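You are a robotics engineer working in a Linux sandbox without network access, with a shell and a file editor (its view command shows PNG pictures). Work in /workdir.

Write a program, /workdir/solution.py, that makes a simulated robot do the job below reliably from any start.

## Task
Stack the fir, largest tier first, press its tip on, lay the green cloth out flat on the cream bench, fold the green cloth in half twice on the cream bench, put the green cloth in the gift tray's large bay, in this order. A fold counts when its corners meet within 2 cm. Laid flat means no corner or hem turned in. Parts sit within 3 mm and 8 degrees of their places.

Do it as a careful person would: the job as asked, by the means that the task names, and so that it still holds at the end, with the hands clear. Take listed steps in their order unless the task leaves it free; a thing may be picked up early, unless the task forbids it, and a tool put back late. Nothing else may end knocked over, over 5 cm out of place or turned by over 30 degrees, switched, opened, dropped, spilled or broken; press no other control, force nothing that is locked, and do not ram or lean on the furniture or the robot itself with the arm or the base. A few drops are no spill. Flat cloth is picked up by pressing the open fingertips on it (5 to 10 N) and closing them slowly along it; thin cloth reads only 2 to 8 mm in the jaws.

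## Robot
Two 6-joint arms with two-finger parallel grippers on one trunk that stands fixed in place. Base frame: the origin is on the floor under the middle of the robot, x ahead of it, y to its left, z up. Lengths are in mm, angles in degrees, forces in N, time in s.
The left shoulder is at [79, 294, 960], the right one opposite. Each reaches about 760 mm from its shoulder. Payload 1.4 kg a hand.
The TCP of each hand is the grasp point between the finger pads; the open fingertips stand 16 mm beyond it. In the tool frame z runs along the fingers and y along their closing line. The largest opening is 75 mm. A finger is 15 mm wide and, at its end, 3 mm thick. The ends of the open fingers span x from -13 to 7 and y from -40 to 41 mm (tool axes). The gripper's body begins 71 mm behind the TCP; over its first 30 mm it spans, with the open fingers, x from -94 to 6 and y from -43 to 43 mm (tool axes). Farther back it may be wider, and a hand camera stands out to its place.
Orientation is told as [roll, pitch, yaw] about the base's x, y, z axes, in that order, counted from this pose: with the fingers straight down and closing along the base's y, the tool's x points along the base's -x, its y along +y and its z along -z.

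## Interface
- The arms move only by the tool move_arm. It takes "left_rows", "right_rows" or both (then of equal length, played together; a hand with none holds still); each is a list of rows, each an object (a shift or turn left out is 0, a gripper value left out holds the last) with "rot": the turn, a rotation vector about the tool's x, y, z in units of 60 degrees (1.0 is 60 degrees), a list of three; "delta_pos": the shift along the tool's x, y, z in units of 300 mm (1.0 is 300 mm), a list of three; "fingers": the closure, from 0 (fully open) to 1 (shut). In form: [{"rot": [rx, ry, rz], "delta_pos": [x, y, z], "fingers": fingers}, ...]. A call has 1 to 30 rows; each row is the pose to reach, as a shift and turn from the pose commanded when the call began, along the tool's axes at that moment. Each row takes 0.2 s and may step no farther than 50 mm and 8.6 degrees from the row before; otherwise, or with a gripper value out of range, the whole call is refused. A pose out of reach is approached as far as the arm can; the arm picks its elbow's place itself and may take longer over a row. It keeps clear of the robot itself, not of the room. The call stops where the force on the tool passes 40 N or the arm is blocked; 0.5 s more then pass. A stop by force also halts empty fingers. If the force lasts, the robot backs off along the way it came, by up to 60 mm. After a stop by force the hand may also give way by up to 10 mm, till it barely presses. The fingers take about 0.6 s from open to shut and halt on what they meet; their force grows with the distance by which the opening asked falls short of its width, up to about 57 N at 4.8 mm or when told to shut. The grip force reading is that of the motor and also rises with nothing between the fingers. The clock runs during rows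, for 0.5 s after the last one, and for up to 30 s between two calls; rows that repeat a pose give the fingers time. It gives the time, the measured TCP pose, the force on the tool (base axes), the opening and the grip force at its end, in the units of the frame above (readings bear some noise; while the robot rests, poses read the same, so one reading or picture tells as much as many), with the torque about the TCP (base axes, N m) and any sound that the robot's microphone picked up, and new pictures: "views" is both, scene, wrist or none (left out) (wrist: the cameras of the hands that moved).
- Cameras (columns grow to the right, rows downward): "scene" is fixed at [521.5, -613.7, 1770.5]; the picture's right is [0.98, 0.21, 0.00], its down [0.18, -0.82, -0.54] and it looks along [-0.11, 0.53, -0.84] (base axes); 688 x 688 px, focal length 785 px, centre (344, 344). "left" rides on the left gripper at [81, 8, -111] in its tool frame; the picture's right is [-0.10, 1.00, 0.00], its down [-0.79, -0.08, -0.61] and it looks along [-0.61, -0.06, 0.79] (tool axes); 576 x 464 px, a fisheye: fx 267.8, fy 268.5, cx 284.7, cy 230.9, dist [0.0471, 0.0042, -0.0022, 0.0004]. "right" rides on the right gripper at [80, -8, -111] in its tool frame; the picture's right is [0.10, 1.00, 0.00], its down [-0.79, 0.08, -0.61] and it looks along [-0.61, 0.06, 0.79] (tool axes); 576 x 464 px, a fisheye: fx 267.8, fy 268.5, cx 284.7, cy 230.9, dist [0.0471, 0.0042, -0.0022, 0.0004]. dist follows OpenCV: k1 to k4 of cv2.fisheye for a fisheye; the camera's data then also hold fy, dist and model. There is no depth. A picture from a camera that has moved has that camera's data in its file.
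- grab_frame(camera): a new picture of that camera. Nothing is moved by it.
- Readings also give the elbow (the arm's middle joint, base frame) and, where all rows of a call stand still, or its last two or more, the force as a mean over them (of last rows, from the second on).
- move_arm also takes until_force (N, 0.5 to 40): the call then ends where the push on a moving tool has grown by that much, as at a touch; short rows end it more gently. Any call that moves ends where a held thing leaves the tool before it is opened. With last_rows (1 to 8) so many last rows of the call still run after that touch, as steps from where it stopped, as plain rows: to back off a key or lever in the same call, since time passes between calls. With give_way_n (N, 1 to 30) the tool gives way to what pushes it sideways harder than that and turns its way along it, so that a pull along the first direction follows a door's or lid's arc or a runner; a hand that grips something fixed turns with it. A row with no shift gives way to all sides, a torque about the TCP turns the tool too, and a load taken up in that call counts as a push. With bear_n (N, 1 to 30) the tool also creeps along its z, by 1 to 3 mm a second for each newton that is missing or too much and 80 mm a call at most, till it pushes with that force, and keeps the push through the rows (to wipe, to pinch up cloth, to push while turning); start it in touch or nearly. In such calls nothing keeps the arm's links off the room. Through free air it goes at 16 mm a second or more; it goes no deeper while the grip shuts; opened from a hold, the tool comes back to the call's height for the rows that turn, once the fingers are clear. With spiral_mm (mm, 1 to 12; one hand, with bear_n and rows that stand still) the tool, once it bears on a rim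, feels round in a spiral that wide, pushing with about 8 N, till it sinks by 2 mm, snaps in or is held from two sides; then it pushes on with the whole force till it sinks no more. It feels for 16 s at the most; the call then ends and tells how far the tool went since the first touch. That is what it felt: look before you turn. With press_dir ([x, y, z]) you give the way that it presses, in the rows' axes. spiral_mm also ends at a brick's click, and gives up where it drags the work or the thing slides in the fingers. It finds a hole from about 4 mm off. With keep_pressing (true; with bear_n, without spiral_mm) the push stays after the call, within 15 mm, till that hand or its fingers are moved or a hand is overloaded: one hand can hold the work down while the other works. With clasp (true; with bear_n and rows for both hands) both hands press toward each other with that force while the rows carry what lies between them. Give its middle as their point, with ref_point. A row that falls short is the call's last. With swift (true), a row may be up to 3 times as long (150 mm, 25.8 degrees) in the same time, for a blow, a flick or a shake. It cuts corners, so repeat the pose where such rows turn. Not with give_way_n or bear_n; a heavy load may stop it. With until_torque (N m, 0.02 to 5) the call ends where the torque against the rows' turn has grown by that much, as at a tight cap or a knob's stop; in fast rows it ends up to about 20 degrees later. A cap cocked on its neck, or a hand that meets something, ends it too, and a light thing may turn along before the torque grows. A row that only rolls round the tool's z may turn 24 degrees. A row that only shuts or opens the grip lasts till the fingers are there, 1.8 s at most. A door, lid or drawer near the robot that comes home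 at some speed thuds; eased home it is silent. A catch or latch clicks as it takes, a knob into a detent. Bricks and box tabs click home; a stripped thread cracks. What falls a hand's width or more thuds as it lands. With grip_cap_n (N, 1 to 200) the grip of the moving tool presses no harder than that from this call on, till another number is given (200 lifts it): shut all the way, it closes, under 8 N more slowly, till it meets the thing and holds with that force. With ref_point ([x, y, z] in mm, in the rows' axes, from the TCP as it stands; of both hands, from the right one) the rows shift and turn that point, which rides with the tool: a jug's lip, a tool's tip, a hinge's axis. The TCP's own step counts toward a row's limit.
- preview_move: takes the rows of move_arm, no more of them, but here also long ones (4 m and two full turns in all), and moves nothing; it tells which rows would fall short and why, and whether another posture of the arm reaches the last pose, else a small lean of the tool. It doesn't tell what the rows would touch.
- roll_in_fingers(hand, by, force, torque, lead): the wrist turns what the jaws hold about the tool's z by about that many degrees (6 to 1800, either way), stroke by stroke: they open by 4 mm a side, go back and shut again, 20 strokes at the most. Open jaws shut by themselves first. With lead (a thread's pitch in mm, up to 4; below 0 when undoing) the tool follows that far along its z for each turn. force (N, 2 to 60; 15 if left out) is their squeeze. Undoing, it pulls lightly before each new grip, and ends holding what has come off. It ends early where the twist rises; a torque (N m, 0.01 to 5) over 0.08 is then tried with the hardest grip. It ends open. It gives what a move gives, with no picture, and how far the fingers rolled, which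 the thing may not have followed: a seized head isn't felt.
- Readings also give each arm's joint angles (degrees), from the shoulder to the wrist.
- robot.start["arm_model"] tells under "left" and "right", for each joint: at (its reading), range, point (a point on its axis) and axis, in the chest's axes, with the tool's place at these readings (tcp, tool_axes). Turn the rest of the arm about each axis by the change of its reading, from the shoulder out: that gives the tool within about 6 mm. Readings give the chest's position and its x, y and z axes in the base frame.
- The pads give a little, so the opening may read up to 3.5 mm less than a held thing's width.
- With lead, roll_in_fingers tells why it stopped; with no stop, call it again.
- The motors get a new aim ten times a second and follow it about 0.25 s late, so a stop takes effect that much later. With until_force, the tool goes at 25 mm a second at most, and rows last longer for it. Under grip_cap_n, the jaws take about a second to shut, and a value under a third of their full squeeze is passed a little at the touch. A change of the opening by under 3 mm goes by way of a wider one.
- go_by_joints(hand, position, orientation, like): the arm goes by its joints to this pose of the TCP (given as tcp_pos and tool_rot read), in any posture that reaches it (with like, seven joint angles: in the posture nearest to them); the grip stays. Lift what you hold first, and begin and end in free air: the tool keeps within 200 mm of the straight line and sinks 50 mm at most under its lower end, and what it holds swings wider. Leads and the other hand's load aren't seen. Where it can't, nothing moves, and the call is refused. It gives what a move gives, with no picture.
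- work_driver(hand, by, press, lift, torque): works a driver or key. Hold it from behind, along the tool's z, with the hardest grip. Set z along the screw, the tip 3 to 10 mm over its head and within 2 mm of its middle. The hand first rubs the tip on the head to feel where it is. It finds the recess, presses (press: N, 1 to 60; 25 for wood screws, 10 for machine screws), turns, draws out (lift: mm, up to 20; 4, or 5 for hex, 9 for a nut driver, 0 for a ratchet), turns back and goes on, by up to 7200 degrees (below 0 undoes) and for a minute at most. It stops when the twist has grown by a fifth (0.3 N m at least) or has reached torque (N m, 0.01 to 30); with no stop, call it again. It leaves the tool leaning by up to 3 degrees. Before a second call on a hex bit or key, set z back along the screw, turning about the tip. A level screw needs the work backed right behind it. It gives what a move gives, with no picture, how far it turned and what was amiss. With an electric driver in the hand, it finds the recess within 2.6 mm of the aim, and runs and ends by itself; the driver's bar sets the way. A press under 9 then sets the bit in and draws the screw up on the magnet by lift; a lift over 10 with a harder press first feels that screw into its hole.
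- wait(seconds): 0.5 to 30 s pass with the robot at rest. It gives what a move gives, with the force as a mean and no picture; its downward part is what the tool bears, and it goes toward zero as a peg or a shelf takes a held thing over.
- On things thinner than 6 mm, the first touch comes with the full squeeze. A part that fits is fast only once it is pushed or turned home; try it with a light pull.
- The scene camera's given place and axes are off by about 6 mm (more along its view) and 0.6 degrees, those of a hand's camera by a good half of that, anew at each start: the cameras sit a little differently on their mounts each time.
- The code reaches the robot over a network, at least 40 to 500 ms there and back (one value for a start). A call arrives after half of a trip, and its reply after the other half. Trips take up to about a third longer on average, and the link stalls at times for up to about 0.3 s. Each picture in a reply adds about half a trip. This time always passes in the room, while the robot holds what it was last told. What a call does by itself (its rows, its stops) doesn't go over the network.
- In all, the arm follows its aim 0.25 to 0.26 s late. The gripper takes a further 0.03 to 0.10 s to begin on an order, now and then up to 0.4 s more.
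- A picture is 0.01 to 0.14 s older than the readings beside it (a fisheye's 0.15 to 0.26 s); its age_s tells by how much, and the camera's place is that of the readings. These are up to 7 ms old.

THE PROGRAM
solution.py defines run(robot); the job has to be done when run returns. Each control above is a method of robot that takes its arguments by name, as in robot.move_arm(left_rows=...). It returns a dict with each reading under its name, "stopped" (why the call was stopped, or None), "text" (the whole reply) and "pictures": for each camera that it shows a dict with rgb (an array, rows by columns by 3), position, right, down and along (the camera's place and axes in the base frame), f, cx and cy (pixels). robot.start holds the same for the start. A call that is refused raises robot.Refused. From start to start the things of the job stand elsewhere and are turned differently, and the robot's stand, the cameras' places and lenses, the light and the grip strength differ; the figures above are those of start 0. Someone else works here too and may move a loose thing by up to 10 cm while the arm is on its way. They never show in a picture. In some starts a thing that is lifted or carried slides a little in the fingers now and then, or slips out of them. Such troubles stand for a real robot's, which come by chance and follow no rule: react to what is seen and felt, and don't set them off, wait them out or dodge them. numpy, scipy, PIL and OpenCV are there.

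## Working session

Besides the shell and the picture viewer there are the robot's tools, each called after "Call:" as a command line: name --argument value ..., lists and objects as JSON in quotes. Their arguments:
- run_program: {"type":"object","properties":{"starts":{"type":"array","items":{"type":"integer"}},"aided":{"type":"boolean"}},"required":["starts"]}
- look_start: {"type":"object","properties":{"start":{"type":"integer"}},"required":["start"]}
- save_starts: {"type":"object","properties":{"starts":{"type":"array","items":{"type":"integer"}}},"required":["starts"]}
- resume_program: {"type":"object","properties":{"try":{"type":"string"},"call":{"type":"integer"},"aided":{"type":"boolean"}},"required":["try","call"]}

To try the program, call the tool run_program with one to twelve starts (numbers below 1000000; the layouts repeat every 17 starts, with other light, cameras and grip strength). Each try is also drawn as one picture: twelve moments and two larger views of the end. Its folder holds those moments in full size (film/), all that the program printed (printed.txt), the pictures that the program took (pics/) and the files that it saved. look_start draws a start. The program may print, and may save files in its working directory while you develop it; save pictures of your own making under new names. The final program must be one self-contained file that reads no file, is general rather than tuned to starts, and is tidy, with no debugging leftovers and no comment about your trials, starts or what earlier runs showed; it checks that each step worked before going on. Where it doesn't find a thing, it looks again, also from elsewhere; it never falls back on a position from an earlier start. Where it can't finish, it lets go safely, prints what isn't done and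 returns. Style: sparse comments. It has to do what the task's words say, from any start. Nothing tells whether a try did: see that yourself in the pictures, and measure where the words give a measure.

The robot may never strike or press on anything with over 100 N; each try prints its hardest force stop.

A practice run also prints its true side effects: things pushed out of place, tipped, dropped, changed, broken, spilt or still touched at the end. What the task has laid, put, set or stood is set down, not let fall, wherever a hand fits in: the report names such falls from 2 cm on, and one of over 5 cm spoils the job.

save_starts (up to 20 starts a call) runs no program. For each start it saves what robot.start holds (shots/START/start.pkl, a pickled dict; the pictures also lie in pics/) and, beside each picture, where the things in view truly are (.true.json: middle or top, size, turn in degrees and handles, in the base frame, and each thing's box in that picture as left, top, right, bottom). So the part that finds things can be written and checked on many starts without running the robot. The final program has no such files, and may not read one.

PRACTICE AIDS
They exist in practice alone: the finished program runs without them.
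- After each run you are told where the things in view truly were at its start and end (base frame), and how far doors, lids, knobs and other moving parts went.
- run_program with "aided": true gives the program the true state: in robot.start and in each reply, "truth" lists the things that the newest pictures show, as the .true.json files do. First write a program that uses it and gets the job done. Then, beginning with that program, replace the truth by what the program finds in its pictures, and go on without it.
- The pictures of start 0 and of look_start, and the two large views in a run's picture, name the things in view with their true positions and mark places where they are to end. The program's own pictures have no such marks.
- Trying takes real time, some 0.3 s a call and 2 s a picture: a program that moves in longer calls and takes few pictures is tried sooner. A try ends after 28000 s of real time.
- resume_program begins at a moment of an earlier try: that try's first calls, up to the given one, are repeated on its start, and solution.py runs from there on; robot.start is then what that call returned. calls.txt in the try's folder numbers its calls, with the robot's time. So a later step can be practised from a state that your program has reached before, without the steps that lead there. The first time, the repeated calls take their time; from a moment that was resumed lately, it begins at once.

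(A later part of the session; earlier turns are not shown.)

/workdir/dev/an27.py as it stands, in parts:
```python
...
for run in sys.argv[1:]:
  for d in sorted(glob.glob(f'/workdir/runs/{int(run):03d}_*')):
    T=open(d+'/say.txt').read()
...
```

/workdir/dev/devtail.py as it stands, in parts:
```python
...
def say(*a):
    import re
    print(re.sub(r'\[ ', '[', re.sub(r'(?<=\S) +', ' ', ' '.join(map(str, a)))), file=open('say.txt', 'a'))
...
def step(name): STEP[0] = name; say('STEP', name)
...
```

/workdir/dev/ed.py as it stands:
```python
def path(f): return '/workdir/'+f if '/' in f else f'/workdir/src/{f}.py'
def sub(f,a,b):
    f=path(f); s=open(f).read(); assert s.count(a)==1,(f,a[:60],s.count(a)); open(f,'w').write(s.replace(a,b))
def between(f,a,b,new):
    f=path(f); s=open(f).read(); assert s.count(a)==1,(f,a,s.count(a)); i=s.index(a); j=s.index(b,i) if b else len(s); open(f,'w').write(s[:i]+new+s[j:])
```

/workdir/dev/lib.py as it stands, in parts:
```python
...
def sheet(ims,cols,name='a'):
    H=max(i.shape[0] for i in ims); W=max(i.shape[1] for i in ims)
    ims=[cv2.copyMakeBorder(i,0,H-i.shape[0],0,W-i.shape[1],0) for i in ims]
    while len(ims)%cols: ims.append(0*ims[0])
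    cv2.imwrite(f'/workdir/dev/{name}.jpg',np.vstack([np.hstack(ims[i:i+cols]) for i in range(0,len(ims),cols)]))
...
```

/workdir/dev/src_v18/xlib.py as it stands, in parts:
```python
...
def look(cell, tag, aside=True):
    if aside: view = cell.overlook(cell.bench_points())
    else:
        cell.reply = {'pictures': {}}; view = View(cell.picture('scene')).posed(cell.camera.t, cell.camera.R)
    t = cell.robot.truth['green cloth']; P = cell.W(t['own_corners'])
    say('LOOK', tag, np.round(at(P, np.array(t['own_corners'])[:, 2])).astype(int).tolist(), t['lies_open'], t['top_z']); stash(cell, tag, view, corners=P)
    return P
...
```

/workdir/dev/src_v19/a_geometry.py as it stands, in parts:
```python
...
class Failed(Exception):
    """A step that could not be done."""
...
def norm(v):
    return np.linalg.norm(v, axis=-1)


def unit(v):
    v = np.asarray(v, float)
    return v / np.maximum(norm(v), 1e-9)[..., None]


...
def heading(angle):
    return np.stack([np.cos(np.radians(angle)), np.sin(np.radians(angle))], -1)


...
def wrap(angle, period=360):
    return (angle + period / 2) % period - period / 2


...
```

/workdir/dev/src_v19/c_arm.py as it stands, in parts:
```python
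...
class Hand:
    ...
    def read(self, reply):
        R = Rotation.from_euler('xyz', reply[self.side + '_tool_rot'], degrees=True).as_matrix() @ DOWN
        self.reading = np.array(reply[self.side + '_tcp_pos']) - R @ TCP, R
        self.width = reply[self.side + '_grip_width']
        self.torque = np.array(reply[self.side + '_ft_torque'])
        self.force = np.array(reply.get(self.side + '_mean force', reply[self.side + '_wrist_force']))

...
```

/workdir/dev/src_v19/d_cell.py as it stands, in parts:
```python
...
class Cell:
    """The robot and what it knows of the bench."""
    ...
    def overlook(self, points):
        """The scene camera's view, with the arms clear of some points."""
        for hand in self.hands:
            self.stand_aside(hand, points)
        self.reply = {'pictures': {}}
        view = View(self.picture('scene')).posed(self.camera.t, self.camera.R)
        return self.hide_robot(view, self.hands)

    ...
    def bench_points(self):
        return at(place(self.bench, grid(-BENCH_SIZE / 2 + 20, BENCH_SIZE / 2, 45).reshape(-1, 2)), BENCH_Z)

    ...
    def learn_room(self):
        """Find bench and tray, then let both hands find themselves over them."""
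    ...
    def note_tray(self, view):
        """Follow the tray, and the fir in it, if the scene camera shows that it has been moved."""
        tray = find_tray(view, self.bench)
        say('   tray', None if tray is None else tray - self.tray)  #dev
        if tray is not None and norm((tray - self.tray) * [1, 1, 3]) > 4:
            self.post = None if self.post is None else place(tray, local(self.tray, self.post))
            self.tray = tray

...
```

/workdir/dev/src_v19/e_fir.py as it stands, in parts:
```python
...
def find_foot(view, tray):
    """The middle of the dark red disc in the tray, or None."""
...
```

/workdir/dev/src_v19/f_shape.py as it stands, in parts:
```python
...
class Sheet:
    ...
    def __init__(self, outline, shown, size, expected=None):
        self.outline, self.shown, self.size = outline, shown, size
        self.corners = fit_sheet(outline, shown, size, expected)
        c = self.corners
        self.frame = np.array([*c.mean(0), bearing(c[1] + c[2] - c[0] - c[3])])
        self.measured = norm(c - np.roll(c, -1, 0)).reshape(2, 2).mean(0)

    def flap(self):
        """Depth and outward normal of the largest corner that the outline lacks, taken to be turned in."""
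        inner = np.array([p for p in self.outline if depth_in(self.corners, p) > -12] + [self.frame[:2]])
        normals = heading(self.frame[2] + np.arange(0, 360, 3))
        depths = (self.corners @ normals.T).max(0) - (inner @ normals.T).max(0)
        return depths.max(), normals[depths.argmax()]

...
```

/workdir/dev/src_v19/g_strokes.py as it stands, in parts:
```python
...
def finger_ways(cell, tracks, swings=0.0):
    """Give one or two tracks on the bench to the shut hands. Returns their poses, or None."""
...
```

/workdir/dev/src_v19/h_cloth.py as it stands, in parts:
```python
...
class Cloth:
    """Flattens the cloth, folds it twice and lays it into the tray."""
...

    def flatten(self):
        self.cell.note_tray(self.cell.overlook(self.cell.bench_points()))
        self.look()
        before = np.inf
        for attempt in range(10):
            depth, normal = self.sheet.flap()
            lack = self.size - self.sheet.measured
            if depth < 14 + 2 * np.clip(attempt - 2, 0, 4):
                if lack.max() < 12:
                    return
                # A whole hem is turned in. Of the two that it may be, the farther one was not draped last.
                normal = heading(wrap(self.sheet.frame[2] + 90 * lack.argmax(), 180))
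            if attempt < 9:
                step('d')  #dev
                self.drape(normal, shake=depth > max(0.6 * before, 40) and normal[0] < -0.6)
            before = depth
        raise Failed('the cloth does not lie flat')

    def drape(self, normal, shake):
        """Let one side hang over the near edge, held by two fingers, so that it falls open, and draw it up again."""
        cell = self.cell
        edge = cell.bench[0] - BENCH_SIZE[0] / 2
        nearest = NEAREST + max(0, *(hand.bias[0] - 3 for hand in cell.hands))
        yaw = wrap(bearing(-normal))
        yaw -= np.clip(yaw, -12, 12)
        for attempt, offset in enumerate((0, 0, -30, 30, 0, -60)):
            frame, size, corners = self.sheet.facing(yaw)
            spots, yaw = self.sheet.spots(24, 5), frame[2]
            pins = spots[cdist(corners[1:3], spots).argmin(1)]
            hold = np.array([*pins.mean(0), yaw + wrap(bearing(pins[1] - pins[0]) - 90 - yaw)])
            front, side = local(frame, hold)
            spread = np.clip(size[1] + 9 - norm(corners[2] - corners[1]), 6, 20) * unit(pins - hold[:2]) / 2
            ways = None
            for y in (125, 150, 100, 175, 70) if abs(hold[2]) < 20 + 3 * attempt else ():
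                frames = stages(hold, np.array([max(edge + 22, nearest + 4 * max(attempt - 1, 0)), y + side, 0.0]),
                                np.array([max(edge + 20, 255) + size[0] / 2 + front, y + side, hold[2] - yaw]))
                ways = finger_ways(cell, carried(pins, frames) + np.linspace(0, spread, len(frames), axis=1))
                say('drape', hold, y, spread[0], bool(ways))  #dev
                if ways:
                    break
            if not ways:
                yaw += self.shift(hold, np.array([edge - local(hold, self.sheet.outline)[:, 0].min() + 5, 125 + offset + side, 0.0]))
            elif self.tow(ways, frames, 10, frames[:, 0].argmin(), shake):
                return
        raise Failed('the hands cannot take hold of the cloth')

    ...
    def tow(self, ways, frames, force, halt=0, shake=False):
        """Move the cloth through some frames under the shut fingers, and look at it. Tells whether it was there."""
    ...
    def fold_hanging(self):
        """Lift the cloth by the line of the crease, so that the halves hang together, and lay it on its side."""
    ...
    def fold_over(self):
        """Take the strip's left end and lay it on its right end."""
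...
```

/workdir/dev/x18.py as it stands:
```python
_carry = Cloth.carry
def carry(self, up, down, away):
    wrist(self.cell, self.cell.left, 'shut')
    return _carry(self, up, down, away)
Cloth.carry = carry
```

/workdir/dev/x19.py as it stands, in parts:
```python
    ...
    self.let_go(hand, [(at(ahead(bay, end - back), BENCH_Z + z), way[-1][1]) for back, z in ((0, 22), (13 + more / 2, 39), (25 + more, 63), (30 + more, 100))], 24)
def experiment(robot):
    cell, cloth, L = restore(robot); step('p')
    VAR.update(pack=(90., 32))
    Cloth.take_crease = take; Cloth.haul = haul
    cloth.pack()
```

```bash
cd /workdir/dev; grep grab ../runs/061_start168/calls.txt | tail -9; for s in 059_start144 060_start156; do grep -B12 "^STEP f" ../runs/$s/say.txt | grep "^  \. " | tail -1; done; cat devtail.py | tail -32; python3 - <<'E'
from ed import *
between('h_cloth','    def flatten(self):','    def drape(','''    def flatten(self):
        self.cell.note_tray(self.cell.overlook(self.cell.bench_points()))
        self.look()
        before, stretched = np.inf, 0
        for attempt in range(12):
            depth, normal = self.sheet.flap()
            lack = np.tile(self.size, 2) - self.sheet.hems
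            if depth < 14 + 2 * np.clip(attempt - 2, 0, 4):
                if lack.max() < 12 + 5 * stretched:
                    return
                if stretched < 2 and self.stretch(np.roll(self.sheet.corners, -lack.argmax(), 0)[:2], lack.max()):
                    stretched += 1
                    continue
                # A hem is turned in or pleated. Of the two that it may be, the farther one was not draped last.
                normal = heading(wrap(self.sheet.frame[2] + 90 * lack.argmax(), 180))
            if attempt < 11:
                step('d')  #dev
                self.drape(normal, shake=depth > max(0.6 * before, 40) and normal[0] < -0.6)
            before = depth
        raise Failed('the cloth does not lie flat')

    def stretch(self, corners, lack):
        """Pull a rucked hem taut by its corners. Tells whether the hands reach them."""
        spots = self.sheet.spots(13, 3)
        pins = spots[cdist(corners, spots).argmin(1)]
        ways = finger_ways(self.cell, np.linspace(pins, pins + (lack / 2 + 7) * unit(pins - pins.mean(0)), 4, axis=1))
        say('NOTE', 'stretch%d' % lack, bool(ways))  #dev
        if ways:
            self.tow(ways, [self.sheet.frame] * 4, 5)
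        return bool(ways)

''')
sub('f_shape','''        self.measured = norm(c - np.roll(c, -1, 0)).reshape(2, 2).mean(0)
''','''        self.hems = norm(c - np.roll(c, -1, 0))
        self.measured = self.hems.reshape(2, 2).mean(0)
''')
open('x20.py','w').write('''def experiment(robot):
    cell = Cell(robot); cell.reply = {'pictures': {}}; cell.learn_room(); cell.post = find_foot(cell.camera, cell.tray); say('post', cell.post)
    cloth = Cloth(cell); step('d'); cloth.flatten()
    step('f'); cloth.fold_hanging(); step('g'); cloth.fold_over()
''')
E
cd ..; dev/build.sh dev/xlib.py dev/x20.py
```

```text
220 447.9 s grab_frame
229 466.1 s grab_frame
240 495.3 s grab_frame
256 536.2 s grab_frame
268 568.4 s grab_frame
283 608.2 s grab_frame
301 655.6 s grab_frame
311 673.1 s grab_frame
318 685.1 s grab_frame
  . 184 r t 393.5 n 17 [197.3 -463.5 983.9] e [-0.9 1.2 -1.1] F [0.6 -1.6 0.5] w 0.0 
  . 198 r t 394.4 n 18 [198.4 -462.8 987.3] e [0.2 2. 2.3] F [0.5 -1.3 0.3] w 0.0 
def trace(cell, hand, n, options):
    r = cell.reply
    extra = {k: v for k, v in r.items() if not k.startswith(KNOWN)}
    say('  .', len(cell.robot.log) - 1, hand.side[0], 't', r['time_s'], 'n', n, hand.pose[0], 'e', hand.reading[0] - hand.aim[0], 'F', hand.force, 'w', hand.width, r['stopped'] or '', extra or '')
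class Spy:
    def __init__(self, robot):
        self.robot, self.start, self.Refused = robot, robot.start, robot.Refused
        if 'scene' not in robot.start['pictures']: self.start = {**robot.start, **{k: v for k, v in robot.grab_frame(camera='scene').items() if k in ('pictures', 'truth')}}
        self.log = [('start', {}, robot.start)]; self.truth = {}; self.keep(self.start); self.stash = []
    def keep(self, r):
        for o in r.get('truth') or []: self.truth[o['name']] = o
    def __getattr__(self, name):
        def call(**kw):
            r = getattr(self.robot, name)(**kw)
            self.log.append((name, kw, {**r, 'pictures': dict(r['pictures'])}))
            if r['pictures']: self.keep(r)
            return r
        return call
STEP = ['']
def step(name): STEP[0] = name; say('STEP', name)
def stash(cell, tag, view=None, **kw):
    cell.robot.stash.append(dict(tag=tag, step=STEP[0], call=len(cell.robot.log) - 1, bench=cell.bench, tray=cell.tray, **({} if view is None else dict(t=view.t, R=view.R, blind=np.packbits(view.blind), hand=getattr(view, 'hand', None))), **kw))
_run = globals().get('experiment') or run
def run(robot):
    spy = Spy(robot); t0 = time.process_time()
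    try:
        _run(spy)
    except Exception:
        say(traceback.format_exc()); print(traceback.format_exc().strip().split("\n")[-1][-80:])
    finally:
        say('cpu', time.process_time() - t0)
        pickle.dump(spy.log, open('log.pkl', 'wb')); pickle.dump(spy.stash, open('stash.pkl', 'wb'))
2401 solution.py
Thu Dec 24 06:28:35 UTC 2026
```

```bash
cd /workdir/dev; python3 - <<'E'
from ed import *
sub('h_cloth','if lack.max() < 12 + 5 * stretched:','if lack.max() < 12 + 5 * stretched and (self.size - self.sheet.measured).max() < 12:')
E
cd ..; dev/build.sh dev/xlib.py dev/x20.py
```

```text
2401 solution.py
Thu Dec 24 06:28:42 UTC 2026
```

Call:
resume_program --try "061_start168" --call 282 --aided true

```text
start 168: the program ran to its end; ended at 786 s after 67 calls; force stops 0; side effects: none; picture: runs/062_start168/film.png
truly, at the start (base frame, mm): largest fir tier middle [401.0, -59.0, 748.0], turned -110.0 degrees; large fir tier middle [649.0, 43.0, 748.0], turned -144.0 degrees; middle fir tier middle [311.0, -34.0, 748.0], turned 90.0 degrees; small fir tier middle [550.0, 18.0, 748.0], turned -8.0 degrees; smallest fir tier middle [448.0, 33.0, 748.0], turned 122.0 degrees; fir tip middle [616.0, -72.0, 755.0], turned -136.0 degrees; green cloth middle [543.0, 252.0, 742.0], its own corners [[352.0, 344.0, 741.0], [623.0, 245.0, 742.0], [750.0, 185.0, 741.0], [583.0, 292.0, 741.0]], 65% lying open; cream bench top [557.0, 55.0, 740.0], turned -90.0 degrees; gift tray's large bay top [532.0, -240.0, 745.0], turned -90.0 degrees; fir tree foot middle [367.0, -190.0, 809.0], turned -90.0 degrees; gift tray middle [482.0, -240.0, 755.0], turned -90.0 degrees
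truly, at the end (base frame, mm): largest fir tier middle [367.0, -190.0, 787.0], turned -106.0 degrees; large fir tier middle [367.0, -190.0, 804.0], turned -76.0 degrees; middle fir tier middle [366.0, -190.0, 821.0], turned 74.0 degrees; small fir tier middle [367.0, -191.0, 838.0], turned -4.0 degrees; smallest fir tier middle [367.0, -190.0, 855.0], turned 61.0 degrees; fir tip middle [367.0, -191.0, 880.0], turned 170.0 degrees; green cloth middle [417.0, 242.0, 745.0], its own corners [[485.0, 152.0, 741.0], [489.0, 153.0, 742.0], [485.0, 150.0, 743.0], [478.0, 153.0, 751.0]], 26% lying open; cream bench top [557.0, 55.0, 740.0], turned -90.0 degrees; gift tray's large bay top [532.0, -240.0, 745.0], turned -90.0 degrees; fir tree foot middle [367.0, -191.0, 809.0], turned -89.0 degrees; gift tray middle [482.0, -240.0, 755.0], turned -90.0 degrees
```

```bash
cd /workdir/dev; python3 rep.py 62; grep "^SHEET\|^TRUE\|lags" ../runs/062_start168/say.txt | head -8; python3 film.py 300 4 62:168 -t look
```

```text
168 |d [0.98 z15] stretch19 True [1.0 z10] |f w1.8/1.8 [4,9] chk-6+0,3 |g [4,9] [4,10] w2.2 <11> chk+1+4,12
SHEET [436. 117.7 90.6] [9] [355. 283. 374. 299.] area 0.946
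TRUE [[289, -69, 741], [587, -62, 741], [590, 277, 741], [292, 309, 741]] 0.98 755.0
   lags [array([-0.7, 0. , 1.5]), array([0.1, -1.9, 0.5])]
SHEET [440.2 113.9 89.6] [3] [374. 291. 371. 298.] area 1.021
TRUE [[291, -73, 741], [588, -74, 741], [591, 296, 741], [295, 302, 741]] 1.0 750.0
SHEET [421.4 114.5 177.7] [3] [138. 370. 147. 378.] area 1.064
TRUE [[488, -76, 741], [492, -77, 741], [493, 301, 741], [484, 303, 741]] 0.53 766.0
   lags [array([0.3, -1.3, 0.2])]
```

View /workdir/dev/a.jpg

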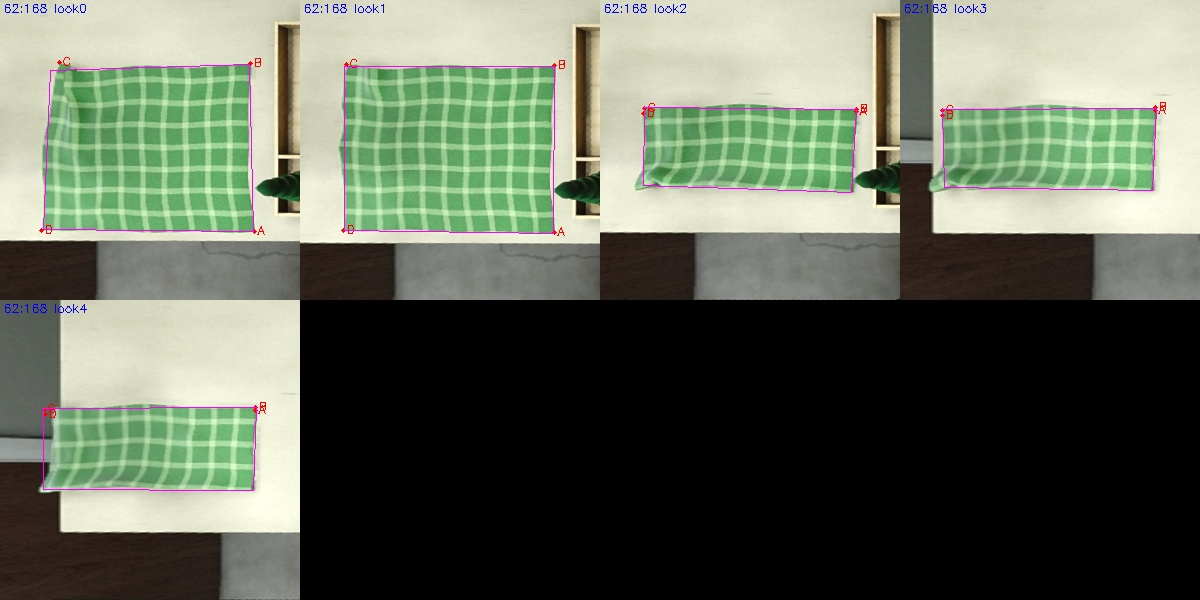

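```bash
cd /workdir/dev; python3 - <<'E'
from ed import *
sub('h_cloth','if lack.max() < 12 + 5 * stretched','if lack.max() < 10 + 6 * stretched')
E
cat > an28.py <<'E'
from lib import *
G=[];Pk=[]
for run in sys.argv[1:]:
  for d in sorted(glob.glob(f'/workdir/runs/{int(run):03d}_*')):
    T=open(d+'/say.txt').read()
    if 'STEP p' not in T: continue
    f=lambda T:(lambda t:np.array(eval(t[5:t.index(']]')+2])))([l for l in T.split('\n') if l.startswith('TRUE')][-1])
    a,b=f(T.split('STEP p')[0]),f(T); g=-(a[1:]-a[0])[:,1::-1]; p=(b[1:]-b[0])[:,1::-1]
    G.append(g);Pk.append(p)
    gr=[l for l in T.split('\n') if l.startswith('grip')][-1].split()[1:3]
    if max(norm(g).max(),norm(p).max())>12: print(run,d.split('start')[1],g.tolist(),p.tolist(),np.round(np.array(gr,float)),a[:,2]-741)
for n,X in (('fold2',G),('end',Pk)): X=np.array(X); print(n,'(along, toward 1st crease) B C D median',np.median(X,0).tolist(),'sd',X.std(0).round(1).tolist())
E
python3 an28.py 59 60
```

```text
59 145 [[-4, -3], [-3, -5], [-10, -10]] [[-4, -2], [-6, -5], [-13, -9]] [ 20. -50.] [0 0 1 3]
59 96 [[-4, 1], [-5, 4], [-11, 0]] [[-4, 1], [-5, 15], [-13, -2]] [ 19. -50.] [0 1 2 5]
60 140 [[-1, -1], [-3, 4], [-8, -1]] [[-2, -1], [-5, 3], [-12, -2]] [ 22. -50.] [0 0 2 3]
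60 146 [[-4, -3], [3, 1], [-4, -6]] [[-3, -2], [-3, -1], [-10, -7]] [ 21. -50.] [0 0 2 3]
60 152 [[-2, -3], [-5, -3], [-7, -5]] [[-3, -3], [-7, -3], [-11, -6]] [ 23. -50.] [0 0 2 3]
60 155 [[-4, -3], [-4, -4], [-11, -9]] [[-5, -3], [-8, -4], [-15, -9]] [ 24. -50.] [0 0 1 3]
fold2 (along, toward 1st crease) B C D median [[-3.0, -2.0], [-1.0, 1.0], [-6.0, -3.0]] sd [[1.6, 1.2], [3.2, 3.1], [2.8, 3.2]]
end (along, toward 1st crease) B C D median [[-3.0, -2.0], [-4.0, 2.0], [-10.0, -3.0]] sd [[1.2, 1.2], [2.2, 3.9], [2.1, 2.8]]
```

```bash
cd /workdir/dev; grep -h "q = at(place(\[\*corners" src_v1[3-7]/h_cloth.py; python3 an28.py 58; python3 an28.py 54 55 | tail -2
```

```text
        q = at(place([*corners[2], yaw], [-inward - FOLD_SLACK, aside - 2]), p[2])
        q = at(place([*corners[2], yaw], [-inward, aside - 2]), p[2])
        q = at(place([*corners[2], yaw], [2 - inward, aside - 2]), p[2])
        q = at(place([*corners[2], yaw], [2 - inward, aside - 2]), p[2])
        q = at(place([*corners[2], yaw], [-2 - inward, aside - 2]), p[2])
58 117 [[-1, -1], [15, 1], [12, 9]] [[-3, 0], [13, 4], [-6, 6]] [ 22. -50.] [0 0 0 1]
58 131 [[-3, -1], [6, -2], [0, -6]] [[-2, 0], [-2, -3], [-10, -7]] [ 21. -50.] [0 0 1 3]
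58 96 [[-4, -33], [-6, -30], [-12, -23]] [[-2, -35], [-6, -31], [-12, -30]] [ 21. -50.] [0 1 8 9]
fold2 (along, toward 1st crease) B C D median [[-2.0, -2.5], [6.0, 0.0], [0.5, 1.5]] sd [[1.7, 8.5], [4.8, 8.9], [5.5, 8.0]]
end (along, toward 1st crease) B C D median [[-2.0, -2.0], [-1.0, 2.0], [-7.0, 0.0]] sd [[1.1, 9.2], [4.4, 9.5], [1.8, 9.2]]
fold2 (along, toward 1st crease) B C D median [[-3.5, -5.0], [5.0, -3.0], [-4.0, -1.0]] sd [[3.4, 2.9], [4.9, 4.7], [4.6, 4.0]]
end (along, toward 1st crease) B C D median [[-3.0, -4.0], [-1.0, -1.5], [-10.5, -2.0]] sd [[4.1, 1.9], [3.7, 4.1], [5.2, 4.1]]
```

```bash
cd /workdir/dev; python3 - <<'E'
from ed import *
sub('h_cloth','[-2 - inward, aside - 2]','[-inward, aside - 2]')
E
cd ..; dev/build.sh dev/xlib.py dev/x18.py; mkdir -p dev/src_v20; cp src/*.py dev/src_v20/
```

```text
2402 solution.py
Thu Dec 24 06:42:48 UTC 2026
```

Call:
run_program --starts '[171,172,173,174,209,176,177,179,181,184,185,186]' --aided true

```text
start 171: the program ran to its end; ended at 567 s after 263 calls; force stops 0; side effects: none; picture: runs/063_start171/film.png
truly, at the start (base frame, mm): largest fir tier middle [375.0, -70.0, 748.0], turned -91.0 degrees; large fir tier middle [572.0, -104.0, 748.0], turned 12.0 degrees; middle fir tier middle [238.0, -157.0, 748.0], turned -81.0 degrees; small fir tier middle [218.0, -70.0, 748.0], turned -119.0 degrees; smallest fir tier middle [432.0, -144.0, 748.0], turned -145.0 degrees; fir tip middle [357.0, -156.0, 755.0], turned 7.0 degrees; green cloth middle [472.0, 143.0, 742.0], its own corners [[288.0, 251.0, 741.0], [550.0, 129.0, 742.0], [672.0, 55.0, 741.0], [516.0, 178.0, 741.0]], 65% lying open; cream bench top [457.0, -45.0, 740.0], turned -90.0 degrees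; gift tray's large bay top [432.0, -340.0, 745.0], turned -90.0 degrees; fir tree foot middle [267.0, -290.0, 809.0], turned -90.0 degrees; gift tray middle [382.0, -340.0, 755.0], turned -90.0 degrees
truly, at the end (base frame, mm): largest fir tier middle [266.0, -290.0, 787.0], turned -142.0 degrees; large fir tier middle [266.0, -290.0, 804.0], turned -65.0 degrees; middle fir tier middle [266.0, -290.0, 821.0], turned -82.0 degrees; small fir tier middle [266.0, -290.0, 838.0], turned -101.0 degrees; smallest fir tier middle [266.0, -290.0, 855.0], turned 176.0 degrees; fir tip middle [266.0, -291.0, 879.0], turned -15.0 degrees; green cloth middle [439.0, -331.0, 748.0], its own corners [[373.0, -238.0, 746.0], [372.0, -240.0, 746.0], [373.0, -241.0, 747.0], [366.0, -247.0, 748.0]], 26% lying open; cream bench top [457.0, -45.0, 740.0], turned -90.0 degrees; gift tray's large bay top [432.0, -340.0, 745.0], turned -90.0 degrees; fir tree foot middle [266.0, -291.0, 809.0], turned -90.0 degrees; gift tray middle [382.0, -340.0, 755.0], turned -90.0 degrees

start 172: the program ran to its end; ended at 583 s after 283 calls; force stops 0; side effects: none; picture: runs/063_start172/film.png
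truly, at the start (base frame, mm): largest fir tier middle [478.0, -87.0, 748.0], turned 127.0 degrees; large fir tier middle [691.0, -71.0, 748.0], turned -129.0 degrees; middle fir tier middle [393.0, -137.0, 748.0], turned 168.0 degrees; small fir tier middle [556.0, -177.0, 748.0], turned -100.0 degrees; smallest fir tier middle [566.0, -78.0, 748.0], turned 65.0 degrees; fir tip middle [331.0, -121.0, 755.0], turned -26.0 degrees; green cloth middle [519.0, 178.0, 742.0], its own corners [[338.0, 290.0, 741.0], [597.0, 162.0, 742.0], [717.0, 88.0, 741.0], [563.0, 213.0, 741.0]], 65% lying open; cream bench top [557.0, -45.0, 740.0], turned -90.0 degrees; gift tray's large bay top [532.0, -340.0, 745.0], turned -90.0 degrees; fir tree foot middle [367.0, -290.0, 809.0], turned -90.0 degrees; gift tray middle [482.0, -340.0, 755.0], turned -90.0 degrees
truly, at the end (base frame, mm): largest fir tier middle [369.0, -292.0, 787.0], turned 82.0 degrees; large fir tier middle [368.0, -292.0, 804.0], turned 164.0 degrees; middle fir tier middle [368.0, -291.0, 821.0], turned 175.0 degrees; small fir tier middle [368.0, -291.0, 838.0], turned -152.0 degrees; smallest fir tier middle [368.0, -291.0, 855.0], turned 2.0 degrees; fir tip middle [368.0, -291.0, 879.0], turned -66.0 degrees; green cloth middle [535.0, -332.0, 748.0], its own corners [[465.0, -240.0, 746.0], [465.0, -241.0, 747.0], [468.0, -241.0, 748.0], [463.0, -248.0, 749.0]], 26% lying open; cream bench top [557.0, -45.0, 740.0], turned -90.0 degrees; gift tray's large bay top [532.0, -340.0, 745.0], turned -90.0 degrees; fir tree foot middle [368.0, -291.0, 809.0], turned -90.0 degrees; gift tray middle [482.0, -340.0, 755.0], turned -90.0 degrees

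start 173: the program ran to its end; ended at 324 s after 89 calls; force stops 0; side effects: none; picture: runs/063_start173/film.png
truly, at the start (base frame, mm): largest fir tier middle [432.0, -137.0, 748.0], turned -89.0 degrees; large fir tier middle [564.0, -148.0, 748.0], turned -126.0 degrees; middle fir tier middle [327.0, -132.0, 748.0], turned 52.0 degrees; small fir tier middle [583.0, -225.0, 748.0], turned -55.0 degrees; smallest fir tier middle [685.0, -131.0, 748.0], turned 111.0 degrees; fir tip middle [463.0, -201.0, 755.0], turned -3.0 degrees; green cloth middle [538.0, 130.0, 742.0], its own corners [[334.0, 189.0, 741.0], [617.0, 135.0, 742.0], [753.0, 97.0, 741.0], [573.0, 173.0, 741.0]], 65% lying open; cream bench top [557.0, -95.0, 740.0], turned -90.0 degrees; gift tray's large bay top [532.0, -390.0, 745.0], turned -90.0 degrees; fir tree foot middle [367.0, -340.0, 809.0], turned -90.0 degrees; gift tray middle [482.0, -390.0, 755.0], turned -90.0 degrees
truly, at the end (base frame, mm): largest fir tier middle [368.0, -340.0, 787.0], turned -121.0 degrees; large fir tier middle [564.0, -148.0, 748.0], turned -126.0 degrees; middle fir tier middle [327.0, -132.0, 748.0], turned 52.0 degrees; small fir tier middle [583.0, -225.0, 748.0], turned -55.0 degrees; smallest fir tier middle [685.0, -131.0, 748.0], turned 111.0 degrees; fir tip middle [463.0, -201.0, 755.0], turned -3.0 degrees; green cloth middle [538.0, 130.0, 742.0], its own corners [[334.0, 189.0, 741.0], [617.0, 135.0, 742.0], [753.0, 97.0, 741.0], [573.0, 173.0, 741.0]], 65% lying open; cream bench top [557.0, -95.0, 740.0], turned -90.0 degrees; gift tray's large bay top [532.0, -390.0, 745.0], turned -90.0 degrees; fir tree foot middle [367.0, -340.0, 809.0],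 turned -90.0 degrees; gift tray middle [482.0, -390.0, 755.0], turned -90.0 degrees
Stopped, since the large tier is not on the fir. Not done: stack the fir and press its tip on, lay the cloth flat, fold it once, fold it again, put it in the large bay.

start 174: the program ran to its end; ended at 583 s after 269 calls; force stops 0; side effects: none; picture: runs/063_start174/film.png
truly, at the start (base frame, mm): largest fir tier middle [334.0, -164.0, 748.0], turned -70.0 degrees; large fir tier middle [597.0, -58.0, 748.0], turned 154.0 degrees; middle fir tier middle [245.0, -145.0, 748.0], turned 63.0 degrees; small fir tier middle [486.0, -80.0, 748.0], turned 93.0 degrees; smallest fir tier middle [414.0, -61.0, 748.0], turned -105.0 degrees; fir tip middle [256.0, -76.0, 755.0], turned 159.0 degrees; green cloth middle [432.0, 202.0, 742.0], its own corners [[277.0, 347.0, 741.0], [506.0, 171.0, 742.0], [609.0, 76.0, 741.0], [483.0, 227.0, 741.0]], 65% lying open; cream bench top [457.0, -45.0, 740.0], turned -90.0 degrees; gift tray's large bay top [432.0, -340.0, 745.0], turned -90.0 degrees; fir tree foot middle [267.0, -290.0, 809.0], turned -90.0 degrees; gift tray middle [382.0, -340.0, 755.0], turned -90.0 degrees
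truly, at the end (base frame, mm): largest fir tier middle [266.0, -291.0, 787.0], turned -105.0 degrees; large fir tier middle [266.0, -291.0, 804.0], turned 81.0 degrees; middle fir tier middle [266.0, -292.0, 821.0], turned 34.0 degrees; small fir tier middle [265.0, -291.0, 838.0], turned 19.0 degrees; smallest fir tier middle [266.0, -291.0, 855.0], turned -166.0 degrees; fir tip middle [266.0, -291.0, 880.0], turned 116.0 degrees; green cloth middle [438.0, -329.0, 748.0], its own corners [[369.0, -237.0, 746.0], [368.0, -239.0, 746.0], [372.0, -240.0, 747.0], [367.0, -245.0, 750.0]], 26% lying open; cream bench top [457.0, -45.0, 740.0], turned -90.0 degrees; gift tray's large bay top [432.0, -340.0, 745.0], turned -90.0 degrees; fir tree foot middle [266.0, -291.0, 809.0], turned -90.0 degrees; gift tray middle [382.0, -340.0, 755.0], turned -90.0 degrees

start 209: the program ran to its end; ended at 579 s after 252 calls; force stops 0; side effects: none; picture: runs/063_start209/film.png
truly, at the start (base frame, mm): largest fir tier middle [279.0, -166.0, 748.0], turned -103.0 degrees; large fir tier middle [584.0, -195.0, 748.0], turned -146.0 degrees; middle fir tier middle [373.0, -122.0, 748.0], turned 84.0 degrees; small fir tier middle [365.0, -205.0, 748.0], turned 163.0 degrees; smallest fir tier middle [511.0, -167.0, 748.0], turned 164.0 degrees; fir tip middle [296.0, -99.0, 755.0], turned 82.0 degrees; green cloth middle [413.0, 158.0, 742.0], its own corners [[284.0, 326.0, 741.0], [481.0, 115.0, 742.0], [568.0, 4.0, 741.0], [464.0, 179.0, 741.0]], 64% lying open; cream bench top [457.0, -95.0, 740.0], turned -90.0 degrees; gift tray's large bay top [432.0, -390.0, 745.0], turned -90.0 degrees; fir tree foot middle [267.0, -340.0, 809.0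], turned -90.0 degrees; gift tray middle [382.0, -390.0, 755.0], turned -90.0 degrees
truly, at the end (base frame, mm): largest fir tier middle [267.0, -341.0, 787.0], turned -148.0 degrees; large fir tier middle [267.0, -341.0, 804.0], turned 131.0 degrees; middle fir tier middle [267.0, -341.0, 821.0], turned 41.0 degrees; small fir tier middle [267.0, -341.0, 838.0], turned 134.0 degrees; smallest fir tier middle [267.0, -341.0, 855.0], turned 95.0 degrees; fir tip middle [267.0, -341.0, 879.0], turned 26.0 degrees; green cloth middle [435.0, -387.0, 748.0], its own corners [[367.0, -294.0, 746.0], [365.0, -295.0, 746.0], [368.0, -296.0, 749.0], [363.0, -303.0, 752.0]], 27% lying open; cream bench top [457.0, -95.0, 740.0], turned -90.0 degrees; gift tray's large bay top [432.0, -390.0, 745.0], turned -90.0 degrees; gift tray middle [382.0, -390.0, 755.0], turned -90.0 degrees; fir tree foot middle [267.0, -341.0, 809.0], turned -89.0 degrees

start 176: the program ran to its end; ended at 593 s after 285 calls; force stops 0; side effects: none; picture: runs/063_start176/film.png
truly, at the start (base frame, mm): largest fir tier middle [322.0, -98.0, 748.0], turned 154.0 degrees; large fir tier middle [421.0, -122.0, 748.0], turned -50.0 degrees; middle fir tier middle [262.0, -177.0, 748.0], turned -172.0 degrees; small fir tier middle [394.0, -227.0, 748.0], turned 60.0 degrees; smallest fir tier middle [479.0, -220.0, 748.0], turned 55.0 degrees; fir tip middle [537.0, -111.0, 755.0], turned -38.0 degrees; green cloth middle [386.0, 126.0, 742.0], its own corners [[197.0, 222.0, 741.0], [466.0, 116.0, 742.0], [591.0, 53.0, 741.0], [427.0, 164.0, 741.0]], 65% lying open; cream bench top [457.0, -95.0, 740.0], turned -90.0 degrees; gift tray's large bay top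 [432.0, -390.0, 745.0], turned -90.0 degrees; fir tree foot middle [267.0, -340.0, 809.0], turned -90.0 degrees; gift tray middle [382.0, -390.0, 755.0], turned -90.0 degrees
truly, at the end (base frame, mm): largest fir tier middle [267.0, -343.0, 787.0], turned 104.0 degrees; large fir tier middle [267.0, -342.0, 804.0], turned -108.0 degrees; middle fir tier middle [267.0, -342.0, 821.0], turned 145.0 degrees; small fir tier middle [267.0, -342.0, 838.0], turned 35.0 degrees; smallest fir tier middle [267.0, -342.0, 855.0], turned -7.0 degrees; fir tip middle [266.0, -342.0, 879.0], turned -122.0 degrees; green cloth middle [440.0, -382.0, 748.0], its own corners [[375.0, -286.0, 746.0], [373.0, -289.0, 746.0], [375.0, -290.0, 747.0], [369.0, -298.0, 749.0]], 27% lying open; cream bench top [457.0, -95.0, 740.0], turned -90.0 degrees; gift tray's large bay top [432.0, -390.0, 745.0], turned -90.0 degrees; fir tree foot middle [266.0, -342.0, 809.0], turned -89.0 degrees; gift tray middle [382.0, -390.0, 755.0], turned -90.0 degrees

start 177: the program ran to its end; ended at 748 s after 313 calls; force stops 0; side effects: none; picture: runs/063_start177/film.png
truly, at the start (base frame, mm): largest fir tier middle [641.0, -30.0, 748.0], turned -56.0 degrees; large fir tier middle [544.0, 17.0, 748.0], turned 99.0 degrees; middle fir tier middle [354.0, -75.0, 748.0], turned 154.0 degrees; small fir tier middle [446.0, 55.0, 748.0], turned 50.0 degrees; smallest fir tier middle [513.0, -57.0, 748.0], turned 66.0 degrees; fir tip middle [325.0, 54.0, 755.0], turned -18.0 degrees; green cloth middle [519.0, 316.0, 742.0], its own corners [[353.0, 448.0, 741.0], [595.0, 290.0, 742.0], [705.0, 203.0, 741.0], [567.0, 345.0, 741.0]], 65% lying open; cream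 bench top [557.0, 55.0, 740.0], turned -90.0 degrees; gift tray's large bay top [532.0, -240.0, 745.0], turned -90.0 degrees; fir tree foot middle [367.0, -190.0, 809.0], turned -90.0 degrees; gift tray middle [482.0, -240.0, 755.0], turned -90.0 degrees
truly, at the end (base frame, mm): largest fir tier middle [368.0, -190.0, 787.0], turned -87.0 degrees; large fir tier middle [368.0, -191.0, 804.0], turned 45.0 degrees; middle fir tier middle [368.0, -191.0, 821.0], turned 146.0 degrees; small fir tier middle [368.0, -191.0, 838.0], turned -2.0 degrees; smallest fir tier middle [368.0, -191.0, 855.0], turned 28.0 degrees; fir tip middle [367.0, -191.0, 879.0], turned -67.0 degrees; green cloth middle [540.0, -223.0, 748.0], its own corners [[481.0, -129.0, 759.0], [479.0, -129.0, 760.0], [481.0, -130.0, 761.0], [475.0, -140.0, 756.0]], 27% lying open; cream bench top [557.0, 55.0, 740.0], turned -90.0 degrees; gift tray's large bay top [532.0, -240.0, 745.0], turned -90.0 degrees; fir tree foot middle [367.0, -191.0, 809.0], turned -89.0 degrees; gift tray middle [482.0, -240.0, 755.0], turned -90.0 degrees

start 179: the program ran to its end; ended at 719 s after 297 calls; force stops 0; side effects: none; picture: runs/063_start179/film.png
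truly, at the start (base frame, mm): largest fir tier middle [274.0, -114.0, 748.0], turned -19.0 degrees; large fir tier middle [567.0, -85.0, 748.0], turned 95.0 degrees; middle fir tier middle [229.0, 69.0, 748.0], turned -93.0 degrees; small fir tier middle [452.0, -54.0, 748.0], turned 97.0 degrees; smallest fir tier middle [372.0, -100.0, 748.0], turned 77.0 degrees; fir tip middle [452.0, 3.0, 755.0], turned 105.0 degrees; green cloth middle [462.0, 218.0, 742.0], its own corners [[297.0, 351.0, 741.0], [538.0, 192.0, 742.0], [648.0, 104.0, 741.0], [511.0, 246.0, 741.0]], 65% lying open; cream bench top [507.0, 5.0, 740.0], turned -90.0 degrees; gift tray's large bay top [482.0, -290.0, 745.0], turned -90.0 degrees; fir tree foot middle [317.0, -240.0, 809.0], turned -90.0 degrees; gift tray middle [432.0, -290.0, 755.0], turned -90.0 degrees
truly, at the end (base frame, mm): largest fir tier middle [317.0, -241.0, 787.0], turned -44.0 degrees; large fir tier middle [316.0, -241.0, 804.0], turned 37.0 degrees; middle fir tier middle [316.0, -241.0, 821.0], turned -25.0 degrees; small fir tier middle [316.0, -243.0, 838.0], turned -153.0 degrees; smallest fir tier middle [316.0, -241.0, 855.0], turned 48.0 degrees; fir tip middle [317.0, -242.0, 880.0], turned 39.0 degrees; green cloth middle [492.0, -291.0, 748.0], its own corners [[427.0, -192.0, 746.0], [425.0, -197.0, 746.0], [429.0, -200.0, 747.0], [423.0, -206.0, 749.0]], 26% lying open; cream bench top [507.0, 5.0, 740.0], turned -90.0 degrees; gift tray's large bay top [482.0, -290.0, 745.0], turned -90.0 degrees; fir tree foot middle [316.0, -242.0, 809.0], turned -90.0 degrees; gift tray middle [432.0, -290.0, 755.0], turned -90.0 degrees

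start 181: the program ran to its end; ended at 643 s after 286 calls; force stops 0; side effects: none; picture: runs/063_start181/film.png
truly, at the start (base frame, mm): largest fir tier middle [266.0, -36.0, 748.0], turned 132.0 degrees; large fir tier middle [360.0, -103.0, 748.0], turned -87.0 degrees; middle fir tier middle [615.0, -72.0, 748.0], turned 130.0 degrees; small fir tier middle [507.0, -109.0, 748.0], turned -55.0 degrees; smallest fir tier middle [513.0, -31.0, 748.0], turned 56.0 degrees; fir tip middle [370.0, -17.0, 755.0], turned 168.0 degrees; green cloth middle [514.0, 241.0, 742.0], its own corners [[328.0, 344.0, 741.0], [593.0, 229.0, 742.0], [717.0, 161.0, 741.0], [556.0, 278.0, 741.0]], 65% lying open; cream bench top [507.0, 5.0, 740.0], turned -90.0 degrees; gift tray's large bay top [482.0, -290.0, 745.0], turned -90.0 degrees; fir tree foot middle [317.0, -240.0, 809.0], turned -90.0 degrees; gift tray middle [432.0, -290.0, 755.0], turned -90.0 degrees
truly, at the end (base frame, mm): largest fir tier middle [318.0, -241.0, 787.0], turned 91.0 degrees; large fir tier middle [318.0, -240.0, 804.0], turned -108.0 degrees; middle fir tier middle [318.0, -241.0, 821.0], turned 56.0 degrees; small fir tier middle [317.0, -241.0, 838.0], turned -105.0 degrees; smallest fir tier middle [317.0, -241.0, 855.0], turned -22.0 degrees; fir tip middle [317.0, -240.0, 879.0], turned 118.0 degrees; green cloth middle [488.0, -285.0, 748.0], its own corners [[421.0, -190.0, 746.0], [419.0, -194.0, 746.0], [420.0, -194.0, 748.0], [415.0, -202.0, 749.0]], 27% lying open; cream bench top [507.0, 5.0, 740.0], turned -90.0 degrees; gift tray's large bay top [482.0, -290.0, 745.0], turned -90.0 degrees; fir tree foot middle [317.0, -240.0, 809.0],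 turned -90.0 degrees; gift tray middle [432.0, -290.0, 755.0], turned -90.0 degrees

start 184: the program ran to its end; ended at 620 s after 287 calls; force stops 0; side effects: none; picture: runs/063_start184/film.png
truly, at the start (base frame, mm): largest fir tier middle [437.0, -62.0, 748.0], turned 166.0 degrees; large fir tier middle [665.0, -67.0, 748.0], turned 126.0 degrees; middle fir tier middle [244.0, -120.0, 748.0], turned 87.0 degrees; small fir tier middle [312.0, -40.0, 748.0], turned 161.0 degrees; smallest fir tier middle [513.0, -63.0, 748.0], turned 153.0 degrees; fir tip middle [573.0, -62.0, 755.0], turned -71.0 degrees; green cloth middle [457.0, 208.0, 742.0], its own corners [[320.0, 371.0, 741.0], [526.0, 168.0, 742.0], [617.0, 61.0, 741.0], [509.0, 228.0, 741.0]], 64% lying open; cream bench top [507.0, 5.0, 740.0], turned -90.0 degrees; gift tray's large bay top [482.0, -290.0, 745.0], turned -90.0 degrees; fir tree foot middle [317.0, -240.0, 809.0], turned -90.0 degrees; gift tray middle [432.0, -290.0, 755.0], turned -90.0 degrees
truly, at the end (base frame, mm): largest fir tier middle [317.0, -240.0, 787.0], turned 117.0 degrees; large fir tier middle [317.0, -240.0, 804.0], turned 69.0 degrees; middle fir tier middle [317.0, -240.0, 821.0], turned 77.0 degrees; small fir tier middle [317.0, -241.0, 838.0], turned 119.0 degrees; smallest fir tier middle [317.0, -241.0, 855.0], turned 79.0 degrees; fir tip middle [317.0, -240.0, 879.0], turned -163.0 degrees; green cloth middle [487.0, -277.0, 748.0], its own corners [[421.0, -185.0, 746.0], [418.0, -186.0, 746.0], [421.0, -187.0, 747.0], [415.0, -192.0, 748.0]], 26% lying open; cream bench top [507.0, 5.0, 740.0], turned -90.0 degrees; gift tray's large bay top [482.0,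 -290.0, 745.0], turned -90.0 degrees; fir tree foot middle [316.0, -240.0, 809.0], turned -90.0 degrees; gift tray middle [432.0, -290.0, 755.0], turned -90.0 degrees

start 185: the program ran to its end; ended at 893 s after 388 calls; force stops 1, the hardest at 47 N; side effects: none; picture: runs/063_start185/film.png
truly, at the start (base frame, mm): largest fir tier middle [401.0, -59.0, 748.0], turned -110.0 degrees; large fir tier middle [649.0, 44.0, 748.0], turned -144.0 degrees; middle fir tier middle [311.0, -34.0, 748.0], turned 90.0 degrees; small fir tier middle [550.0, 18.0, 748.0], turned -8.0 degrees; smallest fir tier middle [448.0, 33.0, 748.0], turned 122.0 degrees; fir tip middle [616.0, -71.0, 755.0], turned -136.0 degrees; green cloth middle [543.0, 253.0, 742.0], its own corners [[351.0, 344.0, 741.0], [623.0, 245.0, 742.0], [750.0, 186.0, 741.0], [583.0, 292.0, 741.0]], 65% lying open; cream bench top [557.0, 55.0, 740.0], turned -90.0 degrees; gift tray's large bay top [532.0, -240.0, 745.0], turned -90.0 degrees; fir tree foot middle [367.0, -190.0, 809.0], turned -90.0 degrees; gift tray middle [482.0, -240.0, 755.0], turned -90.0 degrees
truly, at the end (base frame, mm): largest fir tier middle [366.0, -191.0, 787.0], turned -98.0 degrees; large fir tier middle [365.0, -191.0, 804.0], turned 151.0 degrees; middle fir tier middle [365.0, -191.0, 821.0], turned 81.0 degrees; small fir tier middle [365.0, -191.0, 838.0], turned 17.0 degrees; smallest fir tier middle [366.0, -192.0, 855.0], turned 73.0 degrees; fir tip middle [366.0, -191.0, 880.0], turned 171.0 degrees; green cloth middle [538.0, -230.0, 748.0], its own corners [[473.0, -130.0, 746.0], [471.0, -136.0, 750.0], [470.0, -144.0, 746.0], [466.0, -146.0, 746.0]], 27% lying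 open; cream bench top [557.0, 55.0, 740.0], turned -90.0 degrees; gift tray's large bay top [532.0, -240.0, 745.0], turned -90.0 degrees; fir tree foot middle [366.0, -191.0, 809.0], turned -90.0 degrees; gift tray middle [482.0, -240.0, 755.0], turned -90.0 degrees

start 186: the program ran to its end; ended at 601 s after 258 calls; force stops 0; side effects: none; picture: runs/063_start186/film.png
truly, at the start (base frame, mm): largest fir tier middle [330.0, -145.0, 748.0], turned 59.0 degrees; large fir tier middle [505.0, -100.0, 748.0], turned -123.0 degrees; middle fir tier middle [244.0, -79.0, 748.0], turned -62.0 degrees; small fir tier middle [335.0, -59.0, 748.0], turned 7.0 degrees; smallest fir tier middle [427.0, -69.0, 748.0], turned -146.0 degrees; fir tip middle [202.0, -183.0, 755.0], turned -64.0 degrees; green cloth middle [446.0, 168.0, 742.0], its own corners [[269.0, 287.0, 741.0], [523.0, 149.0, 742.0], [640.0, 70.0, 741.0], [491.0, 201.0, 741.0]], 64% lying open; cream bench top [457.0, -45.0, 740.0], turned -90.0 degrees; gift tray's large bay top [432.0, -340.0, 745.0], turned -90.0 degrees; fir tree foot middle [267.0, -290.0, 809.0], turned -90.0 degrees; gift tray middle [382.0, -340.0, 755.0], turned -90.0 degrees
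truly, at the end (base frame, mm): largest fir tier middle [267.0, -291.0, 787.0], turned 21.0 degrees; large fir tier middle [267.0, -291.0, 804.0], turned 173.0 degrees; middle fir tier middle [266.0, -291.0, 821.0], turned -89.0 degrees; small fir tier middle [266.0, -291.0, 838.0], turned -31.0 degrees; smallest fir tier middle [267.0, -291.0, 855.0], turned 155.0 degrees; fir tip middle [267.0, -291.0, 879.0], turned -31.0 degrees; green cloth middle [443.0, -331.0, 748.0], its own corners [[377.0, -237.0, 746.0], [375.0, -239.0, 746.0], [376.0, -242.0, 749.0], [372.0, -246.0, 750.0]], 26% lying open; cream bench top [457.0, -45.0, 740.0], turned -90.0 degrees; gift tray's large bay top [432.0, -340.0, 745.0], turned -90.0 degrees; fir tree foot middle [267.0, -291.0, 809.0], turned -90.0 degrees; gift tray middle [382.0, -340.0, 755.0], turned -90.0 degrees
```

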